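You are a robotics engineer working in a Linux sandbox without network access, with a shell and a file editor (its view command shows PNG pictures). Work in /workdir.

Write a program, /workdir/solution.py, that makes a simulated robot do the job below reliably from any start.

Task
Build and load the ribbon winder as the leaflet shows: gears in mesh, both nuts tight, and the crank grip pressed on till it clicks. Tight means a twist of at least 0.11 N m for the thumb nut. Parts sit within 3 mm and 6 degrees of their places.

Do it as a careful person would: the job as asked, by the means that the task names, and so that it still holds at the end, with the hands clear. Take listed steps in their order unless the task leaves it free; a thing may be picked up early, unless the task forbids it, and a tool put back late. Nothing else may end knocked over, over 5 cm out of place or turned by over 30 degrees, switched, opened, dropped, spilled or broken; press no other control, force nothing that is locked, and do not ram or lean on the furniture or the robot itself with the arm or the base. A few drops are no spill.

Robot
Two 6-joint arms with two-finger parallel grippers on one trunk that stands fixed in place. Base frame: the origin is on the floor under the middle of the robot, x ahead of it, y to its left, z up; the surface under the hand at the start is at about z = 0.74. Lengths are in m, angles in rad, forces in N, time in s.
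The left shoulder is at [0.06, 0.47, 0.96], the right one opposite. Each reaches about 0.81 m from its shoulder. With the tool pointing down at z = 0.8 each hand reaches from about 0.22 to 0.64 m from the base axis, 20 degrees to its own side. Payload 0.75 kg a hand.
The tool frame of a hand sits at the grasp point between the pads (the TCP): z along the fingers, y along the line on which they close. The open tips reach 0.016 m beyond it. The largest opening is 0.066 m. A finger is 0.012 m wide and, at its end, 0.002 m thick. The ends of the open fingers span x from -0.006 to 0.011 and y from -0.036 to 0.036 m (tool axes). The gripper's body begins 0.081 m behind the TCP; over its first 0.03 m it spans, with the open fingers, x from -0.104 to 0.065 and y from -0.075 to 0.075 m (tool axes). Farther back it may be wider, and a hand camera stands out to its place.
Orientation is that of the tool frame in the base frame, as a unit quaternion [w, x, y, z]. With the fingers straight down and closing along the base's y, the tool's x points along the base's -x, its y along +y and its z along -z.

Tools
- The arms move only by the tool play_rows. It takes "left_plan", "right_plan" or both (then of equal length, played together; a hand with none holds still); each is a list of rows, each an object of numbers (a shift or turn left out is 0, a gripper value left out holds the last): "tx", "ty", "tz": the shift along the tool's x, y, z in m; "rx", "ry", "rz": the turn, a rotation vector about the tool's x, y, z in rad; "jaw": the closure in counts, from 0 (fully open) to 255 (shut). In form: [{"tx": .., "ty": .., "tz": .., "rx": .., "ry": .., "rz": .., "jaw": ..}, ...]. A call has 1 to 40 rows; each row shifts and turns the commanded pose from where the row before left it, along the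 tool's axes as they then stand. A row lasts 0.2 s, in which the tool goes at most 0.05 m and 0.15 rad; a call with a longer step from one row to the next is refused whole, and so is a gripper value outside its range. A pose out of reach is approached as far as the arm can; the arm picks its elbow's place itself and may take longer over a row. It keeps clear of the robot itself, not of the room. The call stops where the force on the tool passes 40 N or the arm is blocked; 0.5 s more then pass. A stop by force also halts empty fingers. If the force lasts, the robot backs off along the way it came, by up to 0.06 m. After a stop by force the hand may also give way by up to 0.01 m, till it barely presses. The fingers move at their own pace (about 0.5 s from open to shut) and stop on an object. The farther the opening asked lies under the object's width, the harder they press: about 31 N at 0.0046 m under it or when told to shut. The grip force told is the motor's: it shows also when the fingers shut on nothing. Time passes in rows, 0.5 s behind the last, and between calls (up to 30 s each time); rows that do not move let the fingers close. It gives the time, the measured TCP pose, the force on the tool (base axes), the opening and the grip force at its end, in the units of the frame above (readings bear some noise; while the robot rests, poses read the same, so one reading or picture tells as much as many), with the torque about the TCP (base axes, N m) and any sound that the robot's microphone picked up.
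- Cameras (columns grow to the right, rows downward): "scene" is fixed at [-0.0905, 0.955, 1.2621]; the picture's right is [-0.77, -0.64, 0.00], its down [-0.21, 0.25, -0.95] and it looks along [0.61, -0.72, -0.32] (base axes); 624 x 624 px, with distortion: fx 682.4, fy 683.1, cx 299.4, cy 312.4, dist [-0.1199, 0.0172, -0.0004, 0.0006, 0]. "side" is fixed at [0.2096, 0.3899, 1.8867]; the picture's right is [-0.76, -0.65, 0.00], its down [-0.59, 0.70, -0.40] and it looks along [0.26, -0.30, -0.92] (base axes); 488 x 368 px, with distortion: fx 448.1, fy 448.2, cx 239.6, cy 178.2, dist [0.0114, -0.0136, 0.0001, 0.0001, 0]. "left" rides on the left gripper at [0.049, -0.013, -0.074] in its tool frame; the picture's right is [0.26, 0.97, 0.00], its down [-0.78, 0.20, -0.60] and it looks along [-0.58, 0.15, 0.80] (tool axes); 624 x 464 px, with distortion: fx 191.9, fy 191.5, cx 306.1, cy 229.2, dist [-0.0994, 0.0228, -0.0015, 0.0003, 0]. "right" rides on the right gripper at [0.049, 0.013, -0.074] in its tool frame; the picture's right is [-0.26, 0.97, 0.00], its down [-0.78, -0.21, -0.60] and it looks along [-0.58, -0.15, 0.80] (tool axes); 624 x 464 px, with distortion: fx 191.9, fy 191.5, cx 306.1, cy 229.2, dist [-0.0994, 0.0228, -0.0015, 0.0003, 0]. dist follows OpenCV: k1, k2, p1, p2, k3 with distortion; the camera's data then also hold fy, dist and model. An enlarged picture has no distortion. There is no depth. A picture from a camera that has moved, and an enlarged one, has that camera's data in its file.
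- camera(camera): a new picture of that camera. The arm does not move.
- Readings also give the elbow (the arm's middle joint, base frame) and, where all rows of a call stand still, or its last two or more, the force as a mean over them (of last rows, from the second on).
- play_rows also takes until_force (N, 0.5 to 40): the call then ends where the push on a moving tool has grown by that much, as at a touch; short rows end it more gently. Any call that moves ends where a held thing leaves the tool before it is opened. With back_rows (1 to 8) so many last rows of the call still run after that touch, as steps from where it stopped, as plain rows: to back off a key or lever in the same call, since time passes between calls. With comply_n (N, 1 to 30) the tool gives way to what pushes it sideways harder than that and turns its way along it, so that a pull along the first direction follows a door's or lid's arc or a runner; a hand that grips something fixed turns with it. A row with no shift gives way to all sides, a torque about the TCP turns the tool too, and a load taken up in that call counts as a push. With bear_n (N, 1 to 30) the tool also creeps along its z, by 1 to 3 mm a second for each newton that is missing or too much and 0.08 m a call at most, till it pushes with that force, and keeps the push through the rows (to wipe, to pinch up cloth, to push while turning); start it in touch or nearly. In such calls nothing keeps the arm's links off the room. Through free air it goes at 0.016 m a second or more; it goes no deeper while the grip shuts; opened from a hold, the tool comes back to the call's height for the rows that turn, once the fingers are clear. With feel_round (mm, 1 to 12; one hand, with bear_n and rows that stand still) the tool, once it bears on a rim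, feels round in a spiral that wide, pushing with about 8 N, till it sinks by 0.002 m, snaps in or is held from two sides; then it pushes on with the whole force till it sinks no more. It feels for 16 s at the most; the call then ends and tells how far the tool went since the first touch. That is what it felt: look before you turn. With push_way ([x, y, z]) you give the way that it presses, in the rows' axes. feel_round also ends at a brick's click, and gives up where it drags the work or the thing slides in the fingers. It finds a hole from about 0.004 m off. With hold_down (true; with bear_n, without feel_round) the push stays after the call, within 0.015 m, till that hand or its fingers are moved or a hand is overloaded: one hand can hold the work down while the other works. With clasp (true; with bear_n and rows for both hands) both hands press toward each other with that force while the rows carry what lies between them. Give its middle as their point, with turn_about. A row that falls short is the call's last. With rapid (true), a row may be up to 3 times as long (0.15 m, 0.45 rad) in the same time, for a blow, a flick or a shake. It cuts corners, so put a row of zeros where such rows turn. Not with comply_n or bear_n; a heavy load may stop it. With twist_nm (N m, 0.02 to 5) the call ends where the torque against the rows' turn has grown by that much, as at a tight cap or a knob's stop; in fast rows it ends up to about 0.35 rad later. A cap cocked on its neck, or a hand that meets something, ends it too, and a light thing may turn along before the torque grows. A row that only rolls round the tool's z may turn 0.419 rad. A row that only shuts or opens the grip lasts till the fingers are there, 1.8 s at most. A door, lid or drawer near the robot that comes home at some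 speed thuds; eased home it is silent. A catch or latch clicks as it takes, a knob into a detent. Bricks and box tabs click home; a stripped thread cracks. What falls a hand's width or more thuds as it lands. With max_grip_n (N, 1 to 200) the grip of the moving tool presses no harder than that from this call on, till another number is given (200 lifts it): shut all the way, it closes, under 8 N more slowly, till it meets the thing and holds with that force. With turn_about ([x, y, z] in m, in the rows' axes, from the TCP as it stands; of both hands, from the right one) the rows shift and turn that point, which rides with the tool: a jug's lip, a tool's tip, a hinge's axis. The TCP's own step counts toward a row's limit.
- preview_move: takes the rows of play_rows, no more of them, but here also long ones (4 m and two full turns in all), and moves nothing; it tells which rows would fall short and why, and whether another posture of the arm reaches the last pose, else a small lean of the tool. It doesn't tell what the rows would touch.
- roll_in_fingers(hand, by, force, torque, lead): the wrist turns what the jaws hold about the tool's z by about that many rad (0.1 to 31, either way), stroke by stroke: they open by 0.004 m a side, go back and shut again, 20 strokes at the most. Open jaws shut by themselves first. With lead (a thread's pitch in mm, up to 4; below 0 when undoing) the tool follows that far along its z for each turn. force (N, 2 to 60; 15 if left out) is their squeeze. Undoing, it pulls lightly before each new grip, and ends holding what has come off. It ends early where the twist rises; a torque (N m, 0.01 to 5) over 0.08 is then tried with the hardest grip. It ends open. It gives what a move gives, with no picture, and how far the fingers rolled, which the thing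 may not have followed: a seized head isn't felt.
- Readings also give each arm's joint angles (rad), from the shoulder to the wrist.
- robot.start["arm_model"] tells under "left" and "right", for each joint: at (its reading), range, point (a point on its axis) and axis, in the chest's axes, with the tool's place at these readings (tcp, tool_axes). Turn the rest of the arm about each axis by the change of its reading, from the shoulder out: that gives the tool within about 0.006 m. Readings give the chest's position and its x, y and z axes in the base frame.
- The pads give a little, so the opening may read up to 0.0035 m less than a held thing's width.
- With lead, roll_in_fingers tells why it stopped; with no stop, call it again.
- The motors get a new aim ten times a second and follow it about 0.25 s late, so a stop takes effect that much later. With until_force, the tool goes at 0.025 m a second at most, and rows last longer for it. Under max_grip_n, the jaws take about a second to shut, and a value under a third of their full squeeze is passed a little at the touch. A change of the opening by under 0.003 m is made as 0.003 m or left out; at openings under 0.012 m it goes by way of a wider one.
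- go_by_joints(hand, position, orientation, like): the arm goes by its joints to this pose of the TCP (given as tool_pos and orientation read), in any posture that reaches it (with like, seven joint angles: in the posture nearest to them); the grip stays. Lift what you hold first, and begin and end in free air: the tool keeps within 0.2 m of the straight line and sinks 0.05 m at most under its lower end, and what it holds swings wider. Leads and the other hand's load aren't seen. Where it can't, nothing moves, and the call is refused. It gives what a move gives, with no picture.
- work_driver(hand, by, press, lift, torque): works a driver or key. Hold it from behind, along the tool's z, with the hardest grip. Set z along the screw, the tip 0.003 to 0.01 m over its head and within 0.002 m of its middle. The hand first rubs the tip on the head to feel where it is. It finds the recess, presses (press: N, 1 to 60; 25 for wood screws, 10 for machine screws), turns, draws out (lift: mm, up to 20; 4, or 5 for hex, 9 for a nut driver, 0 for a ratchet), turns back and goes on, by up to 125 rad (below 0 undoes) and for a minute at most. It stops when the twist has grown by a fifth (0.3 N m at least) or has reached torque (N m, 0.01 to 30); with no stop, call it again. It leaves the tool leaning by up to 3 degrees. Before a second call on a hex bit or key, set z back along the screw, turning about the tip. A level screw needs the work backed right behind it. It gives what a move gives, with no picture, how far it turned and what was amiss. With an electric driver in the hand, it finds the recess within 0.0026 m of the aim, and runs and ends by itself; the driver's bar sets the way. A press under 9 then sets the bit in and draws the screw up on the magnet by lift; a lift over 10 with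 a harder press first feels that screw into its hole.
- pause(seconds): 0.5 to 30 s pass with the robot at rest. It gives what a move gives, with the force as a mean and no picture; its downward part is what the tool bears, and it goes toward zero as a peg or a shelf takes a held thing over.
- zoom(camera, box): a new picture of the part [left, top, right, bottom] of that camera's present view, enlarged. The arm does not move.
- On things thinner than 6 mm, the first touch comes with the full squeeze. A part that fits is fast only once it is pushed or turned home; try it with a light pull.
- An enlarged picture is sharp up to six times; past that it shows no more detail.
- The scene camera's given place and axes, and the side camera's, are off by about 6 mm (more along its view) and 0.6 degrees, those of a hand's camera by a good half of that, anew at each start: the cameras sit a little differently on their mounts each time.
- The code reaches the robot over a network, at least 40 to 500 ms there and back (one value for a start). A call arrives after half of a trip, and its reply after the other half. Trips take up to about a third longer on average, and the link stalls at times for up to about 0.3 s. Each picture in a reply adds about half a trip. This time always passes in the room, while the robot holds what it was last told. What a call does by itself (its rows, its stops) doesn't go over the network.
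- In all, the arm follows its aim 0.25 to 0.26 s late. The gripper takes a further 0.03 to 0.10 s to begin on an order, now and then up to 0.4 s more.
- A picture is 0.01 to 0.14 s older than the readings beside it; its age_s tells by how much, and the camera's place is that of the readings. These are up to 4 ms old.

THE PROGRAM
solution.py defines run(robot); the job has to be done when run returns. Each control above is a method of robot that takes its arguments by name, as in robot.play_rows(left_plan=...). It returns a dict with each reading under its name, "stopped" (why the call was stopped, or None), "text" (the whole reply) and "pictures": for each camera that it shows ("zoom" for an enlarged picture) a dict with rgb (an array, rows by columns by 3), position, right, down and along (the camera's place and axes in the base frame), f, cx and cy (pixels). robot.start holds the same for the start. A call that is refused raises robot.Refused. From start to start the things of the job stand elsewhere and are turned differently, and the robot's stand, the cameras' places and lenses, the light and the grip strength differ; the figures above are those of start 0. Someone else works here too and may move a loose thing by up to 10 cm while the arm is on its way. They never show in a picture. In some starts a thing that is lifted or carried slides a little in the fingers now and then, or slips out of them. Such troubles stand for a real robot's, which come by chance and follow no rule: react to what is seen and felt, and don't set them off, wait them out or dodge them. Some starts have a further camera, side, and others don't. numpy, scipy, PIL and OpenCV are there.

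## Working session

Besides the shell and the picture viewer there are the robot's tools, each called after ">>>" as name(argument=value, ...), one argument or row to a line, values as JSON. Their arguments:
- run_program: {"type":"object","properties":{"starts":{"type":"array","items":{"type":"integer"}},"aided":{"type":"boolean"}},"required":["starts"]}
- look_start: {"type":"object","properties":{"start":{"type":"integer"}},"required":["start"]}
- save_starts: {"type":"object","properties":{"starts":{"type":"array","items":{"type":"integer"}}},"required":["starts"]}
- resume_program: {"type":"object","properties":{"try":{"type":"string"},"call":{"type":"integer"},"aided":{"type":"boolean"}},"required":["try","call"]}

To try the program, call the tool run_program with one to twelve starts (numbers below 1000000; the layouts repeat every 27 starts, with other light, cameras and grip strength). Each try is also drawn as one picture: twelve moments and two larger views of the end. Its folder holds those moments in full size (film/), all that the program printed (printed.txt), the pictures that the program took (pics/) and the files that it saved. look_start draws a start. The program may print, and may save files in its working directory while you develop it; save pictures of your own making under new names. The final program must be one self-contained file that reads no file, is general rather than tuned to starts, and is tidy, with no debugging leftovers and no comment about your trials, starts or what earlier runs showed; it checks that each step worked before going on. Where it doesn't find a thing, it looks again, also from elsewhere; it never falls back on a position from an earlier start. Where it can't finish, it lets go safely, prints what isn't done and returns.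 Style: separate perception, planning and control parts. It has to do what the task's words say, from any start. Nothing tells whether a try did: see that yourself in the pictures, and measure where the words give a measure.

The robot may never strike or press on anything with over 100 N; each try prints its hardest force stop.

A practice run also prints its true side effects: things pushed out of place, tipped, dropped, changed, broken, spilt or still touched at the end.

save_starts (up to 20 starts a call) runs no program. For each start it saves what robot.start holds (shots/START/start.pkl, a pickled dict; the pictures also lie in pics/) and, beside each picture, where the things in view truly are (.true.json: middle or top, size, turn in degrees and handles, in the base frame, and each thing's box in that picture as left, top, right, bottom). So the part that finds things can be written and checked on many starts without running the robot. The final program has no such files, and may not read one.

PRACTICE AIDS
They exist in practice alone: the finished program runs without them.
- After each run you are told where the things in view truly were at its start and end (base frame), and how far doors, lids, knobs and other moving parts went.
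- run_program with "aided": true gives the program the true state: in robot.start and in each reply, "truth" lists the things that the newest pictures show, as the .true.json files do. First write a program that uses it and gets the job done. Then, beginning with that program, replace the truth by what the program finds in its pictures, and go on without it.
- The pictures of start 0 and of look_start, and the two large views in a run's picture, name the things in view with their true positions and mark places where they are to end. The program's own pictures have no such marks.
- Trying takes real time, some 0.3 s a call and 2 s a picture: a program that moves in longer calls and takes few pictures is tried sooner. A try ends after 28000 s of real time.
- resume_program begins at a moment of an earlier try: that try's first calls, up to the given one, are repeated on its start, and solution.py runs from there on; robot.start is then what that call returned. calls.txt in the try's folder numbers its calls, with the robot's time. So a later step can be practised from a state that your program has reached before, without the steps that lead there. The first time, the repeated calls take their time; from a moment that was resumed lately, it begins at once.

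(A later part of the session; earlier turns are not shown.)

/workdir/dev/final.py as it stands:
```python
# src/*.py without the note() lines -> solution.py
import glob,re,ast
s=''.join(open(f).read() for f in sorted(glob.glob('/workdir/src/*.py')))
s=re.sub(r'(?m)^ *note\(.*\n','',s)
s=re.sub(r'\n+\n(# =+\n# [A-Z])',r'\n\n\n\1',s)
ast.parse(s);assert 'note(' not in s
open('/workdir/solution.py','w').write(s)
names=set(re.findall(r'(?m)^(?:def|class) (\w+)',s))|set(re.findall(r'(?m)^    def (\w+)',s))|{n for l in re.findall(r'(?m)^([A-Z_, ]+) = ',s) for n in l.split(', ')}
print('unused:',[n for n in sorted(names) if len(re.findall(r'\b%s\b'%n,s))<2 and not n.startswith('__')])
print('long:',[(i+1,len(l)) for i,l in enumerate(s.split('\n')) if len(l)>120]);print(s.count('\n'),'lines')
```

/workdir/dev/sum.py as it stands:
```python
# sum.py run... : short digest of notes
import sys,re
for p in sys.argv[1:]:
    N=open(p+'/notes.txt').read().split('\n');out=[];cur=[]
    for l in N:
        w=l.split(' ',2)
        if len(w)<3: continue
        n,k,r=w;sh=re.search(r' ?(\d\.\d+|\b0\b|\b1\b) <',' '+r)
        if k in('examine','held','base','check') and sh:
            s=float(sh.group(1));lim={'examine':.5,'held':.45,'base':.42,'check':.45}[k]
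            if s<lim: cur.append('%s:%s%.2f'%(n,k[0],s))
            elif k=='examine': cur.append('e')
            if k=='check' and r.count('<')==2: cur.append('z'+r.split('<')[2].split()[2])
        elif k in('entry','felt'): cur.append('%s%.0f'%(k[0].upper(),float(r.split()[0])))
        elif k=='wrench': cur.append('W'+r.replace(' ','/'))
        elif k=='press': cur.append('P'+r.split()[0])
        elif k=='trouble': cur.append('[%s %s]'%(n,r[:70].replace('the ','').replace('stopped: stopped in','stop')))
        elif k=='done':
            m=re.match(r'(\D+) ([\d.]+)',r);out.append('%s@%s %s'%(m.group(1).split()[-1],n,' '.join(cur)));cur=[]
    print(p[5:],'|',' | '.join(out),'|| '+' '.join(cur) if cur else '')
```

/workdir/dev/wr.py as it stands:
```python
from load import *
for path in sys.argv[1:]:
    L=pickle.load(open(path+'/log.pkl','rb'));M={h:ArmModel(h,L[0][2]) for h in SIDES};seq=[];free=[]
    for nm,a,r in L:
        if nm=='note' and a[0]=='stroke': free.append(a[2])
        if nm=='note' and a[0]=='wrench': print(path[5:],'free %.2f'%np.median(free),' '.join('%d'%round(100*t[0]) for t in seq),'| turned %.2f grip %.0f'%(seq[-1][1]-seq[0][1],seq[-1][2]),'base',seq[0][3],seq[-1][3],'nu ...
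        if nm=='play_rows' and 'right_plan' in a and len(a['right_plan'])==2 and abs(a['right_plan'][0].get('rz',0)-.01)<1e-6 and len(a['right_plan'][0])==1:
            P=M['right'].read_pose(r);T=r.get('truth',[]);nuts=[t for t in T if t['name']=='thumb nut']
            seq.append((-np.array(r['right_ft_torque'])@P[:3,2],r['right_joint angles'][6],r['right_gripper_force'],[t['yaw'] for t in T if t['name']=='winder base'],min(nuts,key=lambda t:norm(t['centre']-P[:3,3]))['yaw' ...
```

```bash
cd /workdir; cat src/70_job.py | sed -n 331,600p
```

```text
                return seated
            self.back_off()
        raise Trouble(f"the {self.load.part.name} does not go onto its post")

    def slide_home(self, seated):
        """Lowers the load along its post. Where it hangs it is wiggled; where teeth stand on teeth it is turned."""
        arm, part, stalls = self.load.arm, self.load.part, 0
        post, geared = self.scene.seat(part)[:3, 3], part.shape in (SMALL_GEAR, SPINDLE)
        while self.height() > 1.5 * MM and stalls < 3 + geared:
            before = self.height()
            if geared and stalls > 1 and before < TEETH:
                for turn in (0, 0.14):
                    seated = swivelled(seated, post, turn)
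                    arm.line(raised(seated, TEETH), 0.004, free=False)
            goal = raised(seated, max(before - 0.009, -0.002) - 0.002 * min(stalls, 2))
            if stalls:
                arm.wiggle(goal, post, 0.1 * min(stalls, 2))
            else:
                arm.line(goal, 0.004, free=False)
            stalls = stalls + 1 if self.height() > before - 2 * MM else 0
            note("slide", (inv(self.scene.seat(self.load.part)) @ self.load.pose)[:3, 3], arm.force)

    def slip_on(self, part):
        """Fits a part that only slides onto its post."""
        if not self.scene.is_seated(part):
            self.fetch(part)
            self.slide_home(self.enter())
            arm = self.load.arm
            self.let_go()
            self.check_seat(arm, part)

    def look_at_post(self, arm, part, enough):
        """Finds whether enough of the part's edges show on its post, and how high it is."""
        seat = self.scene.seat(part)
        part.mounted = False
        view = arm.zoom_on(np.vstack([apply(seat, part.middle) + (part.radius + 0.02) * BALL,
                                      (*seat[:2, 3], self.scene.table) + 0.04 * BALL]))
        self.track_base(arm, view)
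        pose, share = fit_on_post(view, self.scene, part)
        note("check", part.name, round(share, 2), pose, inv(self.scene.seat(part)) @ pose)
        part.pose, part.mounted = (pose, True) if share > enough else (None, False)

    def check_seat(self, arm, part):
        self.look_at_post(arm, part, 0.27)
        if not self.scene.is_seated(part):
            raise Trouble(f"the {part.name} does not sit in its place")
        seat = self.scene.seat(part)
        part.pose = seat @ frame(rz(yaw_of(inv(seat) @ part.pose)))

    # ---- the nuts ----

    def start_nut(self):
        """Sets the nut on its stud and turns it till it bears a light pull."""
        arm, rise = self.load.arm, self.load.part.rise
        for _ in range(5):
            arm.roll(-STROKE - arm.joints[5])
            seated = self.aim()
            arm.line(raised(seated, rise - 0.002), 0.003, free=False)
            for sway in (3.5 * MM, 4.5 * MM):
                arm.bear(raised(seated, THREAD_START - MM), 3, sway)
                note("entry", (self.height() - rise) / MM, arm.force)
                if self.height() < rise - 4.5 * MM:
                    break
            arm.roll(STROKE - arm.joints[5])
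            rest = arm.pose
            arm.line(raised(rest, 0.007), 0.003, free=False)
            note("pull", twist_between(rest, arm.pose), arm.force)
            lift = (arm.pose - rest)[2, 3]
            if lift < 3.5 * MM:
                arm.line(raised(arm.pose, -lift), 0.003, free=False)
                return
            self.back_off()
        raise Trouble(f"the {self.load.part.name} does not take the thread")

    def regrip(self, arm, part, roll):
        """Opens the fingers, winds the wrist back to the roll, finds the nut and takes it anew."""
        width, height = np.array(part.pinch) * MM
        arm.jaws(width + OPENING)
        arm.roll(roll - arm.joints[5])
        pose, share = fit_nut(arm.zoom_on(part.centre + 0.028 * BALL), self.scene, part)
        note("examine", part.name, round(share, 2), pose, (pose - part.pose)[:3, 3])
        if share < 0.35:
            part.pose, part.mounted = None, False
            raise Trouble(f"the {part.name} is not seen on its stud")
        self.scene.move_base(shift(*(pose - part.pose)[:2, 3], 0) @ self.scene.base)
        part.pose = frame(part.pose[:3, :3], pose[:3, 3])
        grasp = frame(turn_onto(arm.pose[:3, 2], -UP) @ arm.pose[:3, :3], pose[:3, 3] + (height - 2 * MM + TIP) * UP)
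        if (arm.pose - grasp)[2, 3] > 5 * MM:
            arm.settle(raised(grasp, 0.014), TIP * UP, MM)
        arm.settle(grasp, TIP * UP, 0.9 * MM)
        note("offer", apply(arm.pose, TIP * UP) - pose[:3, 3])
        arm.jaws(0)
        if abs(arm.gap - width) > 0.003:
            raise Trouble(f"the fingers lost the {part.name}")

    def screw_on(self, part):
        """Starts a nut on its stud, runs it down stroke by stroke and tightens it."""
        if part.mounted:
            arm = self.use("right")
            arm.jaws(part.pinch[0] * MM + OPENING)
            self.travel(arm, hand_pose(part.centre + 0.015 * UP, bearing(part.centre - arm.model.shoulder)))
        else:
            self.fetch(part)
            self.start_nut()
            arm, self.load = self.load.arm, None
            part.pose, part.mounted = raised(self.scene.seat(part), THREAD_START), True
        twists = []
        for _ in range(16):
            self.regrip(arm, part, -STROKE)
            stopped = arm.roll(STROKE - arm.joints[5], twist_nm=0.12)
            note("stroke", arm.joints[5], arm.twist, arm.force, apply(inv(self.scene.seat(part)) @ arm.pose, TIP * UP), arm.gap)
            if stopped:
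                twists.append(self.wrench(arm, part))
                if twists[-1] > FIRM or sum(twist > TIGHT for twist in twists) > 1:
                    break
        else:
            raise Trouble(f"the {part.name} does not get tight")
        arm.jaws(part.pinch[0] * MM + OPENING)
        arm.line(raised(arm.pose, 0.03), 0.008)
        self.check_seat(arm, part)

    def wrench(self, arm, part):
        """Twists the nut slowly with the full grip; gives the greatest twist that it bore."""
        self.regrip(arm, part, -0.1)
        twists, most = [], 0
        for _ in range(22):
            arm.roll(0.02, 0.015)
            twists.append(arm.twist)
            most = max(most, sum(twists[-3:]) / 3)
            if most > FIRM:
                break
        note("wrench", most, _)
        return most

    # ---- the crank grip ----

    def measure_pin(self):
        """Finds how the large gear is turned, from two sides."""
        gear, arm, views = self.scene.parts[0], self.use("right"), []
        arm.jaws(FULL_GAP)
        for turn in (-0.9, 0.9):
            self.travel(arm, hand_pose(gear.centre + 0.045 * UP, bearing(gear.centre - arm.model.shoulder) + turn))
            views.append(arm.zoom_on(gear.centre + 0.045 * BALL))
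            self.track_base(arm, views[-1])
        gear.pose = fit_pin(views, self.scene, gear)
        note("check", gear.name, gear.pose)

    def press_on(self, part):
        """Sets the grip on the crank's pin and presses ever harder till it clicks."""
        if not part.mounted:
            self.measure_pin()
        self.fetch(part)
        arm, self.link.heard = self.load.arm, ""
        seated = self.enter()
        arm.line(raised(seated, MM), 0.003, free=False)
        for force, sway in ((4, 0), (7, 3), (9, 3.5), (11, 3.5), (13, 4)):
            touching = raised(seated, (arm.pose - seated)[2, 3])
            arm.bear(touching, force, sway * MM)
            arm.bear(touching, 0)
            if "snap" in self.link.heard or "click" in self.link.heard:
                self.let_go()
                part.mounted = True
                return
        raise Trouble(f"the {part.name} does not click")

    # ---- the whole ----

    def put_aside(self):
        """Sets the load down on a free place."""
        arm, part = self.load.arm, self.load.part
        arm.line(raised(arm.pose, 0.003), 0.003, free=False)
        self.sight()
        tiers = staging_tiers(self.scene, self.models, part, nowhere)
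        self.set_down(*plan_put(self.scene, arm.model, part, self.load.held, self.load.width, tiers))

    def free_hands(self):
        """Leaves both hands empty and clear of the work, whatever went before."""
        for arm in self.arms.values():
            if self.load and self.load.arm is arm:
                if arm.gap > 0.4 * self.load.width:
                    try:
                        self.put_aside()
                    except MISHAPS as trouble:
                        print(f"{trouble}; letting go where it is")
                if self.load:
                    self.load.part.pose, self.load = None, None
            clear = self.scene.table + 0.12 - apply(arm.pose, PINCH)[2] if self.scene else 0
            if clear > 0:
                arm.jaws(arm.gap + OPENING)
                arm.line(raised(arm.pose, clear), 0.008, free=False)

    def recover(self, part):
        """Frees the hands, measures the base and, if the part is lost, looks whether it is on its post."""
        self.free_hands()
        self.measure_base()
        if part.pose is None:
            side, pose = plan_look(self.scene, self.models, raised(self.scene.seat(part), part.rise)[:3, 3])
            arm = self.use(side)
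            arm.jaws(FULL_GAP)
            self.travel(arm, raised(pose, 2 * part.middle[2] - 0.015))
            self.look_at_post(arm, part, 0.38)

    def mount(self, part):
        """Puts a part in its place, starting afresh after each mishap."""
        method = {NUT: self.screw_on, GRIP: self.press_on}.get(part.shape, self.slip_on)
        for attempt in range(ATTEMPTS):
            try:
                if attempt:
                    self.recover(part)
                self.bring_base()
                return method(part)
            except MISHAPS as trouble:
                note("trouble", str(trouble))
                print(f"{part.name}, attempt {attempt + 1}: {trouble}")
        raise Trouble(f"the {part.name} could not be fitted")

    def build(self):
        try:
            self.survey()
        except MISHAPS as trouble:
            print(f"{trouble}; looking again")
            self.survey()
        for part in self.scene.parts:
            self.mount(part)
            self.to_do.remove(part.name)

    def finish(self):
        self.free_hands()
        for arm in self.arms.values():
            self.park(arm)


def run(robot):
    job = Job(robot)
    for step in (job.build, job.finish):
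        try:
            step()
        except MISHAPS as trouble:
            print(f"Stopped: {trouble}.")
    print(f"Not done: {', '.join(job.to_do)}." if job.to_do else "The winder is built and loaded.")
```

>>> run_program(
  starts=[142,123,121],
  aided=true,
)

```text
start 142: the program ran to its end; ended at 1290 s after 581 calls; force stops 0; side effects: none; picture: runs/046_start142/film.png
truly, at the start (base frame, m): winder base middle [0.542, 0.015, 0.783], turned -118.0 degrees; large gear middle [0.613, -0.282, 0.766], turned -107.0 degrees; small gear middle [0.528, -0.299, 0.763], turned 73.0 degrees; geared spindle middle [0.584, 0.244, 0.785], turned -2.0 degrees; empty core middle [0.495, 0.24, 0.766], turned -90.0 degrees; top flange middle [0.62, 0.345, 0.76], turned -90.0 degrees; supply roll middle [0.548, 0.345, 0.766], turned 179.0 degrees; thumb nut middle [0.69, -0.189, 0.752], turned 59.0 degrees; thumb nut middle [0.51, -0.227, 0.76], turned 64.0 degrees; crank grip middle [0.393, -0.234, 0.747], turned 177.0 degrees; gear board middle [0.549, -0.244, 0.747], turned -91.0 degrees
truly, at the end (base frame, m): winder base middle [0.373, -0.025, 0.783], turned -135.0 degrees; large gear middle [0.323, -0.076, 0.765], turned -79.0 degrees; small gear middle [0.357, -0.042, 0.762], turned 101.0 degrees; geared spindle middle [0.378, -0.021, 0.784], turned -28.0 degrees; empty core middle [0.378, -0.02, 0.79], turned -118.0 degrees; top flange middle [0.378, -0.021, 0.809], turned -136.0 degrees; supply roll middle [0.428, 0.03, 0.79], turned -162.0 degrees; thumb nut middle [0.323, -0.077, 0.784], turned 159.0 degrees; thumb nut middle [0.378, -0.02, 0.823], turned -101.0 degrees; crank grip middle [0.327, -0.097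, 0.788], turned 99.0 degrees; hair clip box middle [0.31, -0.655, 0.756], turned -90.0 degrees; shipping label middle [0.415, -0.7, 0.815], turned -90.0 degrees; satin petal box middle [0.21, -0.655, 0.755], turned -91.0 degrees; label feeder middle [0.441, -0.7, 0.777], turned -90.0 degrees; gear board middle [0.548, -0.244, 0.747], turned -91.0 degrees; spool board middle [0.555, 0.29, 0.747], turned -90.0 degrees
The winder is built and loaded.

start 123: the program ran to its end; ended at 1030 s after 549 calls; force stops 0; side effects: none; picture: runs/046_start123/film.png
truly, at the start (base frame, m): winder base middle [0.536, -0.021, 0.783], turned -10.0 degrees; large gear middle [0.583, -0.265, 0.766], turned 22.0 degrees; small gear middle [0.527, -0.354, 0.763], turned -112.0 degrees; geared spindle middle [0.611, 0.192, 0.785], turned -87.0 degrees; empty core middle [0.499, 0.199, 0.766], turned -107.0 degrees; top flange middle [0.601, 0.264, 0.76], turned 85.0 degrees; supply roll middle [0.512, 0.288, 0.766], turned -57.0 degrees; thumb nut middle [0.707, -0.28, 0.747], turned -132.0 degrees; thumb nut middle [0.503, -0.291, 0.76], turned -94.0 degrees; crank grip middle [0.483, -0.256, 0.761], turned 175.0 degrees; gear board middle [0.562, -0.296, 0.747], turned -94.0 degrees; spool board middle [0.544, 0.238, 0.747], turned -87.0 degrees
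truly, at the end (base frame, m): winder base middle [0.378, -0.073, 0.783], turned -13.0 degrees; large gear middle [0.448, -0.09, 0.765], turned 37.0 degrees; small gear middle [0.401, -0.079, 0.762], turned -123.0 degrees; geared spindle middle [0.371, -0.071, 0.784], turned -118.0 degrees; empty core middle [0.371, -0.071, 0.79], turned -160.0 degrees; top flange middle [0.371, -0.071, 0.809], turned 61.0 degrees; supply roll middle [0.303, -0.056, 0.79], turned -94.0 degrees; thumb nut middle [0.372, -0.072, 0.823], turned 146.0 degrees; thumb nut middle [0.448, -0.089, 0.784], turned 38.0 degrees; crank grip middle [0.465, -0.077, 0.788], turned -29.0 degrees; hair clip box middle [0.31, -0.705, 0.756], turned -90.0 degrees; shipping label middle [0.415, -0.75, 0.815], turned -90.0 degrees; satin petal box middle [0.21, -0.705, 0.755], turned -91.0 degrees; label feeder middle [0.441, -0.75, 0.777], turned -90.0 degrees; gear board middle [0.561, -0.296, 0.747], turned -94.0 degrees; spool board middle [0.544, 0.238, 0.747], turned -87.0 degrees
The winder is built and loaded.

start 121: the program ran to its end; ended at 1182 s after 560 calls; force stops 0; side effects: none; picture: runs/046_start121/film.png
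truly, at the start (base frame, m): winder base middle [0.571, -0.068, 0.783], turned -114.0 degrees; large gear middle [0.607, -0.294, 0.766], turned -132.0 degrees; small gear middle [0.602, -0.399, 0.763], turned 84.0 degrees; geared spindle middle [0.62, 0.14, 0.785], turned -90.0 degrees; empty core middle [0.495, 0.14, 0.766], turned -90.0 degrees; top flange middle [0.62, 0.245, 0.76], turned -90.0 degrees; supply roll middle [0.514, 0.226, 0.766], turned 131.0 degrees; thumb nut middle [0.674, -0.381, 0.76], turned -28.0 degrees; thumb nut middle [0.551, -0.364, 0.76], turned -86.0 degrees; crank grip middle [0.583, -0.5, 0.747], turned 163.0 degrees; gear board middle [0.568, -0.349, 0.747], turned -93.0 degrees; spool board middle [0.555, 0.19, 0.747], turned -90.0 degrees
truly, at the end (base frame, m): winder base middle [0.449, -0.087, 0.783], turned -122.0 degrees; large gear middle [0.412, -0.148, 0.765], turned -107.0 degrees; small gear middle [0.437, -0.107, 0.762], turned 114.0 degrees; geared spindle middle [0.453, -0.082, 0.784], turned -99.0 degrees; empty core middle [0.453, -0.082, 0.79], turned -76.0 degrees; top flange middle [0.453, -0.081, 0.809], turned -101.0 degrees; supply roll middle [0.491, -0.022, 0.79], turned 46.0 degrees; thumb nut middle [0.453, -0.082, 0.823], turned -167.0 degrees; thumb nut middle [0.411, -0.149, 0.784], turned 99.0 degrees; crank grip middle [0.405, -0.169, 0.788], turned 110.0 degrees; gear board middle [0.568, -0.348, 0.747], turned -93.0 degrees; hair clip box middle [0.31, -0.755, 0.756], turned -90.0 degrees; satin petal box middle [0.21, -0.755, 0.755], turned -91.0 degrees; shipping label middle [0.415, -0.8, 0.815], turned -90.0 degrees; label feeder middle [0.441, -0.8, 0.777], turned -90.0 degrees
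The winder is built and loaded.
```

```bash
cd /workdir; python dev/wr.py runs/046_*; python dev/sum.py runs/046_* | sed 's/\( e\)\+/ e/g' | cut -c1-250 | head -60; cat runs/046_start142/printed.txt | tail -20
```

```text
046_start121 free -0.00 11 12 13 15 16 17 22 19 19 20 16 21 24 25 | turned 0.25 grip 33 base [-121.0] [-121.0] nut -155.0 -166.0
046_start121 free 0.01 9 12 15 15 18 16 16 2 16 17 14 16 18 9 16 27 22 | turned 0.31 grip 32 base [-122.0] [-122.0] nut 108.0 99.0
046_start123 free 0.03 10 14 11 13 13 12 13 7 13 16 13 18 17 21 18 20 19 22 24 | turned 0.35 grip 33 base [-9.0] [-9.0] nut 165.0 150.0
046_start123 free 0.05 15 12 15 14 13 19 18 20 19 20 17 20 19 21 25 | turned 0.28 grip 33 base [-13.0] [-13.0] nut 53.0 37.0
046_start142 free 0.02 12 11 13 14 16 15 15 15 16 21 24 | turned 0.19 grip 33 base [-136.0] [-136.0] nut -93.0 -103.0
046_start142 free 0.01 12 13 13 14 16 18 21 19 15 21 20 18 27 16 18 21 20 27 | turned 0.33 grip 33 base [-135.0] [-135.0] nut 174.0 159.0
046_start121 | gear@82 e E-6 z1.3 | gear@109 e E-2 F-17 z-0.2 | spindle@153 e E-6 z0.3 | core@187 e E-6 z0.2 | flange@219 e E-8 z-0.1 | nut@325 e P3 E-6 e W0.2331/13 z-1.3 | nut@438 e P3 E-6 e W0.2159/16 z-1.5 | grip@525 e E-7 P4 P0 P7 P0 | roll@557 
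046_start123 | gear@96 e E-8 z0.2 | gear@126 e E-6 z-1.1 | spindle@164 e E-2 F-9 z0.6 | core@199 e 179:h0.44 E-6 z-0.8 | flange@229 e E-6 z-0.7 | nut@345 e P3 E-6 e W0.2166/18 z-0.8 | nut@449 e P3 E-5 e W0.2167/14 z-1.1 | grip@517 e E-6 P4 P0 P7 P0 |
046_start142 | gear@90 e E-6 z0.2 | gear@133 93:e0.01 e E-8 z0.3 | spindle@167 e E-8 z-0.1 | core@201 e E-7 z-1.1 | flange@232 e E-5 z0.6 | nut@322 e P3 E-5 e W0.2137/10 z-0.5 | nut@486 e P3 E-5 e W0.2229/17 z-1.2 | grip@550 e E-7 P4 P0 P7 P0 | roll@
The winder is built and loaded.
```

View /workdir/runs/046_start142/film.png

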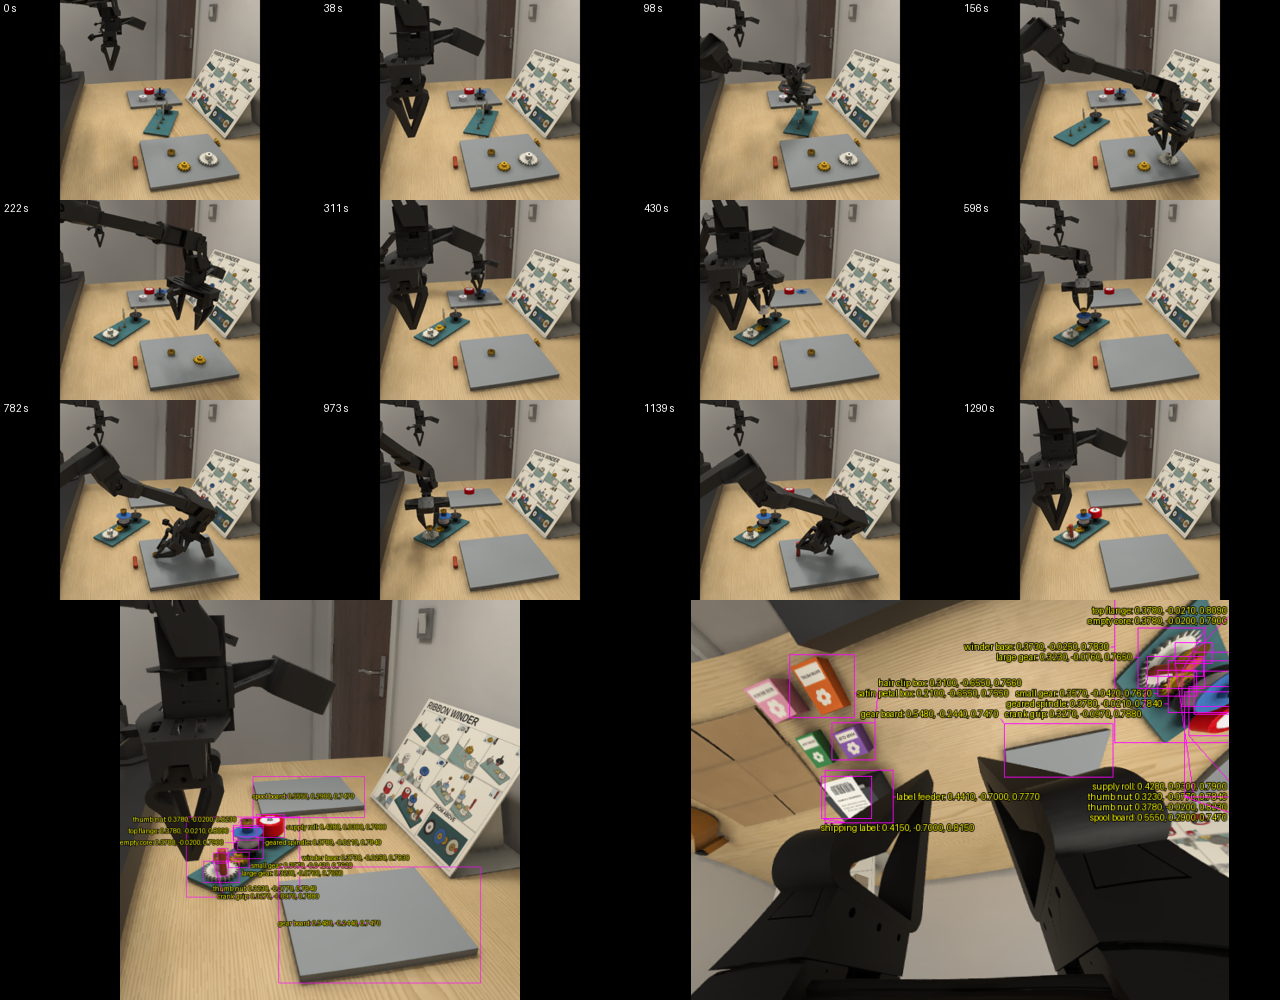

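```bash
cd /workdir; ls pics | head -30; ls runs | head -20; ls runs/001_*/pics runs/002_*/pics 2>/dev/null | head -40; python dev/final.py; wc solution.py; sed -n 1,260p solution.py
```

```text
002_start0
003_start0
004_start1
004_start6
005_start13
005_start3
005_start6
005_start7
006_start13
007_start0
007_start1
007_start10
007_start2
007_start3
007_start4
007_start5
007_start7
007_start8
007_start9
008_start1
runs/002_start0/pics:
000_left.json
000_left.png
000_right.json
000_right.png
000_scene.json
000_scene.png
000_side.json
000_side.png
001_zoom.json
001_zoom.png
002_zoom.json
002_zoom.png
003_zoom.json
003_zoom.png
004_zoom.json
004_zoom.png
005_zoom.json
005_zoom.png
006_zoom.json
006_zoom.png
007_zoom.json
007_zoom.png
008_zoom.json
008_zoom.png
009_zoom.json
009_zoom.png
010_zoom.json
010_zoom.png
011_zoom.json
011_zoom.png
012_zoom.json
012_zoom.png
unused: ['run']
long: []
2375 lines
  2375  13624 111764 solution.py
"""Builds and loads the ribbon winder.

The hand cameras calibrate the arms and find the parts. The base is pulled to where the hands reach it
from above, and the parts are fitted in the leaflet's order, each checked before the next.

The file has five parts: geometry and models, perception, planning, control and the job itself.
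Lengths are in metres unless a table says millimetres; poses are 4 x 4 matrices in the base frame.
"""
import functools
import itertools
from dataclasses import dataclass

import cv2
import numpy as np
from scipy import ndimage, optimize
from scipy.spatial.transform import Rotation

MM = 0.001
DEG = np.pi / 180
UP = np.array([0.0, 0.0, 1.0])
BALL = np.vstack([np.eye(3), -np.eye(3), np.array(list(itertools.product((-1, 1), repeat=3))) / np.sqrt(3)])
SIDES = {"right": -1, "left": 1}


class Trouble(Exception):
    """A step that did not work out."""


# A picture with nothing usable in it may also end a fit with one of the numeric errors.
MISHAPS = (Trouble, ValueError, IndexError, cv2.error)


# ======================================================================================
# Geometry
# ======================================================================================

def rot(vector):
    return cv2.Rodrigues(np.asarray(vector, float))[0]


def rotvec(matrix):
    return Rotation.from_matrix(matrix).as_rotvec()


def ry(angle):
    c, s = np.cos(angle), np.sin(angle)
    return np.array([[c, 0, s], [0, 1, 0], [-s, 0, c]])


def rz(angle):
    c, s = np.cos(angle), np.sin(angle)
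    return np.array([[c, -s, 0], [s, c, 0], [0, 0, 1]])


def frame(axes=np.eye(3), origin=(0, 0, 0)):
    pose = np.eye(4)
    pose[:3, :3], pose[:3, 3] = axes, origin
    return pose


def shift(x, y, z):
    return frame(origin=(x, y, z))


def inv(pose):
    return frame(pose[:3, :3].T, -pose[:3, :3].T @ pose[:3, 3])


def apply(pose, points):
    return np.asarray(points) @ pose[:3, :3].T + pose[:3, 3]


def twisted(pose, twist):
    """The pose turned about its own origin by twist[:3] and moved by twist[3:], in base axes."""
    return frame(rot(twist[:3]) @ pose[:3, :3], pose[:3, 3] + twist[3:])


def twist_between(start, end):
    return np.r_[rotvec(end[:3, :3] @ start[:3, :3].T), end[:3, 3] - start[:3, 3]]


def raised(pose, height):
    return shift(0, 0, height) @ pose


def swivelled(pose, point, angle):
    """The pose turned about an upright line through the point."""
    return shift(*point) @ frame(rz(angle)) @ shift(*-point) @ pose


def norm(vectors):
    return np.linalg.norm(vectors, axis=-1)


def unit(vectors):
    return vectors / (norm(vectors)[..., None] + 1e-12)


def ramp(values, low, high):
    return np.clip((values - low) / (high - low), 0, 1).astype(np.float32)


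def bearing(vector):
    return np.arctan2(vector[1], vector[0])


def yaw_of(pose):
    return bearing(pose[:3, 0])


def lean_of(pose):
    return np.arccos(np.clip(pose[2, 2], -1, 1))


def turn_onto(start, end):
    """The least rotation that takes one unit vector to another."""
    axis = np.cross(start, end)
    if norm(axis) < 1e-9:
        axis = 1e-9 * np.cross(start, [0.6, 0.8, 0])
    return rot(axis / norm(axis) * np.arctan2(norm(axis), start @ end))


# ======================================================================================
# Model of an arm and its gripper
# ======================================================================================

UPPER_ARM = np.array([0.06, 0.0, 0.3])
FOREARM = 0.3
HAND = 0.1997
JOINT_AXES = (2, 1, 1, 2, 1, 2)
USED_RANGE = np.array([[-2.82, 2.82], [-1.62, 1.2], [0.38, 2.92], [-2.82, 2.82], [0.15, 2.02], [-2.82, 2.82]])
FULL_GAP = 0.066
FULL_SQUEEZE = 200
TIP = 0.016
PINCH = np.array([0.0036, 0.0, TIP])


class ArmModel:
    """Kinematics of one arm, with the joint offsets and the camera mount found by calibration."""

    def __init__(self, side, start):
        self.side = side
        self.signs = np.array([-1, 1, 1, -1, 1, -1]) if side == "left" else np.ones(6)
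        self.shoulder = np.add(start["chest position"], start["arm_model"][side]["point"][1])
        picture = start["pictures"][side]
        axes = Rotation.from_matrix(np.transpose([picture[key] for key in ("right", "down", "along")]))
        self.given_mount = inv(self.read_pose(start)) @ frame(axes.as_matrix(), picture["position"])
        self.errors = np.zeros(12)
        self.tint = np.zeros(2)

    @property
    def offsets(self):
        return self.errors[:6]

    @property
    def mount(self):
        return twisted(self.given_mount, self.errors[6:])

    def links(self, q):
        steps = (frame(rz(q[0]), self.shoulder), frame(ry(q[1])), frame(ry(q[2]), UPPER_ARM),
                 frame(rz(q[3]), FOREARM * UP), frame(ry(q[4])), frame(rz(q[5]), HAND * UP))
        return list(itertools.accumulate(steps, np.matmul))

    def forward(self, q):
        return self.links(q)[-1]

    def screws(self, q, point):
        """The twist about the point that each joint gives, as the columns of a matrix."""
        return np.array([np.r_[link[:3, axis], np.cross(link[:3, axis], point - link[:3, 3])]
                         for link, axis in zip(self.links(q), JOINT_AXES)]).T

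    def inverse(self, pose):
        """The joint angles, elbow up, that give the pose; None if it is out of reach."""
        wrist = pose[:3, 3] - HAND * pose[:3, 2] - self.shoulder
        upper, crook = norm(UPPER_ARM), np.arctan2(UPPER_ARM[0], UPPER_ARM[2])
        cosine = (wrist @ wrist - upper ** 2 - FOREARM ** 2) / (2 * upper * FOREARM)
        if abs(cosine) > 1:
            return None
        bend = np.arccos(cosine)
        waist = bearing(wrist)
        shoulder = (np.arctan2(norm(wrist[:2]), wrist[2]) - crook
                    - np.arctan2(FOREARM * np.sin(bend), upper + FOREARM * cosine))
        rest = (rz(waist) @ ry(shoulder + bend + crook)).T @ pose[:3, :3]
        return np.array([waist, shoulder, bend + crook, bearing(rest[:, 2]), lean_of(rest),
                         np.arctan2(rest[2, 1], -rest[2, 0])])

    def read_pose(self, reply):
        w, x, y, z = reply[self.side + "_orientation"]
        return frame(Rotation.from_quat([x, y, z, w]).as_matrix(), reply[self.side + "_tool_pos"])

    def read_joints(self, reply):
        return np.array(reply[self.side + "_joint angles"])[[0, 1, 3, 4, 5, 6]] * self.signs

    def true_pose(self, reply):
        """Where the tool really is when the motors read as in the reply."""
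        q = self.read_joints(reply)
        return self.forward(q + self.offsets) @ inv(self.forward(q)) @ self.read_pose(reply)


def finger_ridges(back, gap, sign):
    """The four corners of a finger's section, so far behind its tip, in the tool frame."""
    low, high = -1.28 * MM - 0.358 * back, 8.58 * MM + 0.199 * back
    inner, outer = gap / 2 - 0.07 * MM + 0.1 * back, gap / 2 + 1.82 * MM + 0.443 * back
    return np.array([[x, sign * y, TIP - back] for x, y in
                     ((low, inner), (high, inner), (high, outer), (low, outer))])


class Hull:
    """A convex body between two four-cornered sections."""

    def __init__(self, front, back):
        self.corners = np.vstack([front, back])
        faces = [front, back] + [np.array([front[i - 1], front[i], back[i]]) for i in range(4)]
        normals = unit(np.array([np.cross(face[1] - face[0], face[2] - face[0]) for face in faces]))
        anchors = np.array([face[0] for face in faces])
        self.normals = normals * np.sign(np.sum(normals * (anchors - self.corners.mean(0)), 1))[:, None]
        self.levels = np.sum(self.normals * anchors, 1)

    @classmethod
    def box(cls, xs, ys, zs):
        ring = ((xs[0], ys[0]), (xs[1], ys[0]), (xs[1], ys[1]), (xs[0], ys[1]))
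        return cls(*(np.array([[x, y, z] for x, y in ring]) for z in zs))

    def skin(self, step):
        """Points all over the body's faces."""
        def spread(start, end):
            return np.linspace(start, end, int(np.max(norm(end - start)) / step) + 2).reshape(-1, 3)
        front, back = self.corners[:4], self.corners[4:]
        faces = [(front[i - 1], front[i], back[i - 1], back[i]) for i in range(4)] + [(*front[:2], *front[:1:-1])]
        return np.vstack([spread(*np.split(spread(np.array([a, c]), np.array([b, d])).reshape(-1, 2, 3), 2, 1))
                          for a, b, c, d in faces])

    def entry(self, eye, rays, margin):
        """How far each ray goes till it meets the body; infinite if it misses."""
        rate = rays @ self.normals.T
        with np.errstate(divide="ignore", invalid="ignore"):
            reach = (self.levels + margin - self.normals @ eye) / rate
        near, far = np.where(rate < 0, reach, 0).max(-1), np.where(rate >= 0, reach, np.inf).min(-1)
        return np.where(near < far, near, np.inf)


def finger_hulls(gap):
    hulls = []
    for sign in (1, -1):
        hulls.append(Hull(finger_ridges(0, gap, sign), finger_ridges(0.06, gap, sign)))
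        knuckle = [finger_ridges(back, gap, sign) for back in (0.045, 0.097)]
        knuckle[0][1:3, 0] += 0.002
        knuckle[1][1:3, 0] += 0.006
        hulls.append(Hull(*knuckle))
    return hulls


BODY_HULLS = [Hull.box((-0.107, 0.068), (-0.078, 0.078), (-0.14, -0.078)),
              Hull.box((0.03, 0.068), (-0.032, 0.032), (-0.09, -0.068))]


# ======================================================================================
# Models of the things
# ======================================================================================
```

```bash
cd /workdir; python - <<'E'
from PIL import Image
import glob
fs=sorted(glob.glob('runs/002_start0/pics/*_zoom.png'))
ims=[Image.open(f).convert('RGB') for f in fs]
print([i.size for i in ims])
W=Image.new('RGB',(1600,1200))
for k,i in enumerate(ims[:12]):
    i=i.copy();i.thumbnail((400,400));W.paste(i,(k%4*400,k//4*400))
W.save('/tmp/a.png')
E
```

```text
[(624, 624), (624, 624), (624, 624), (624, 624), (624, 624), (624, 624), (624, 624), (624, 624), (488, 372), (488, 372), (488, 372), (488, 372)]
```

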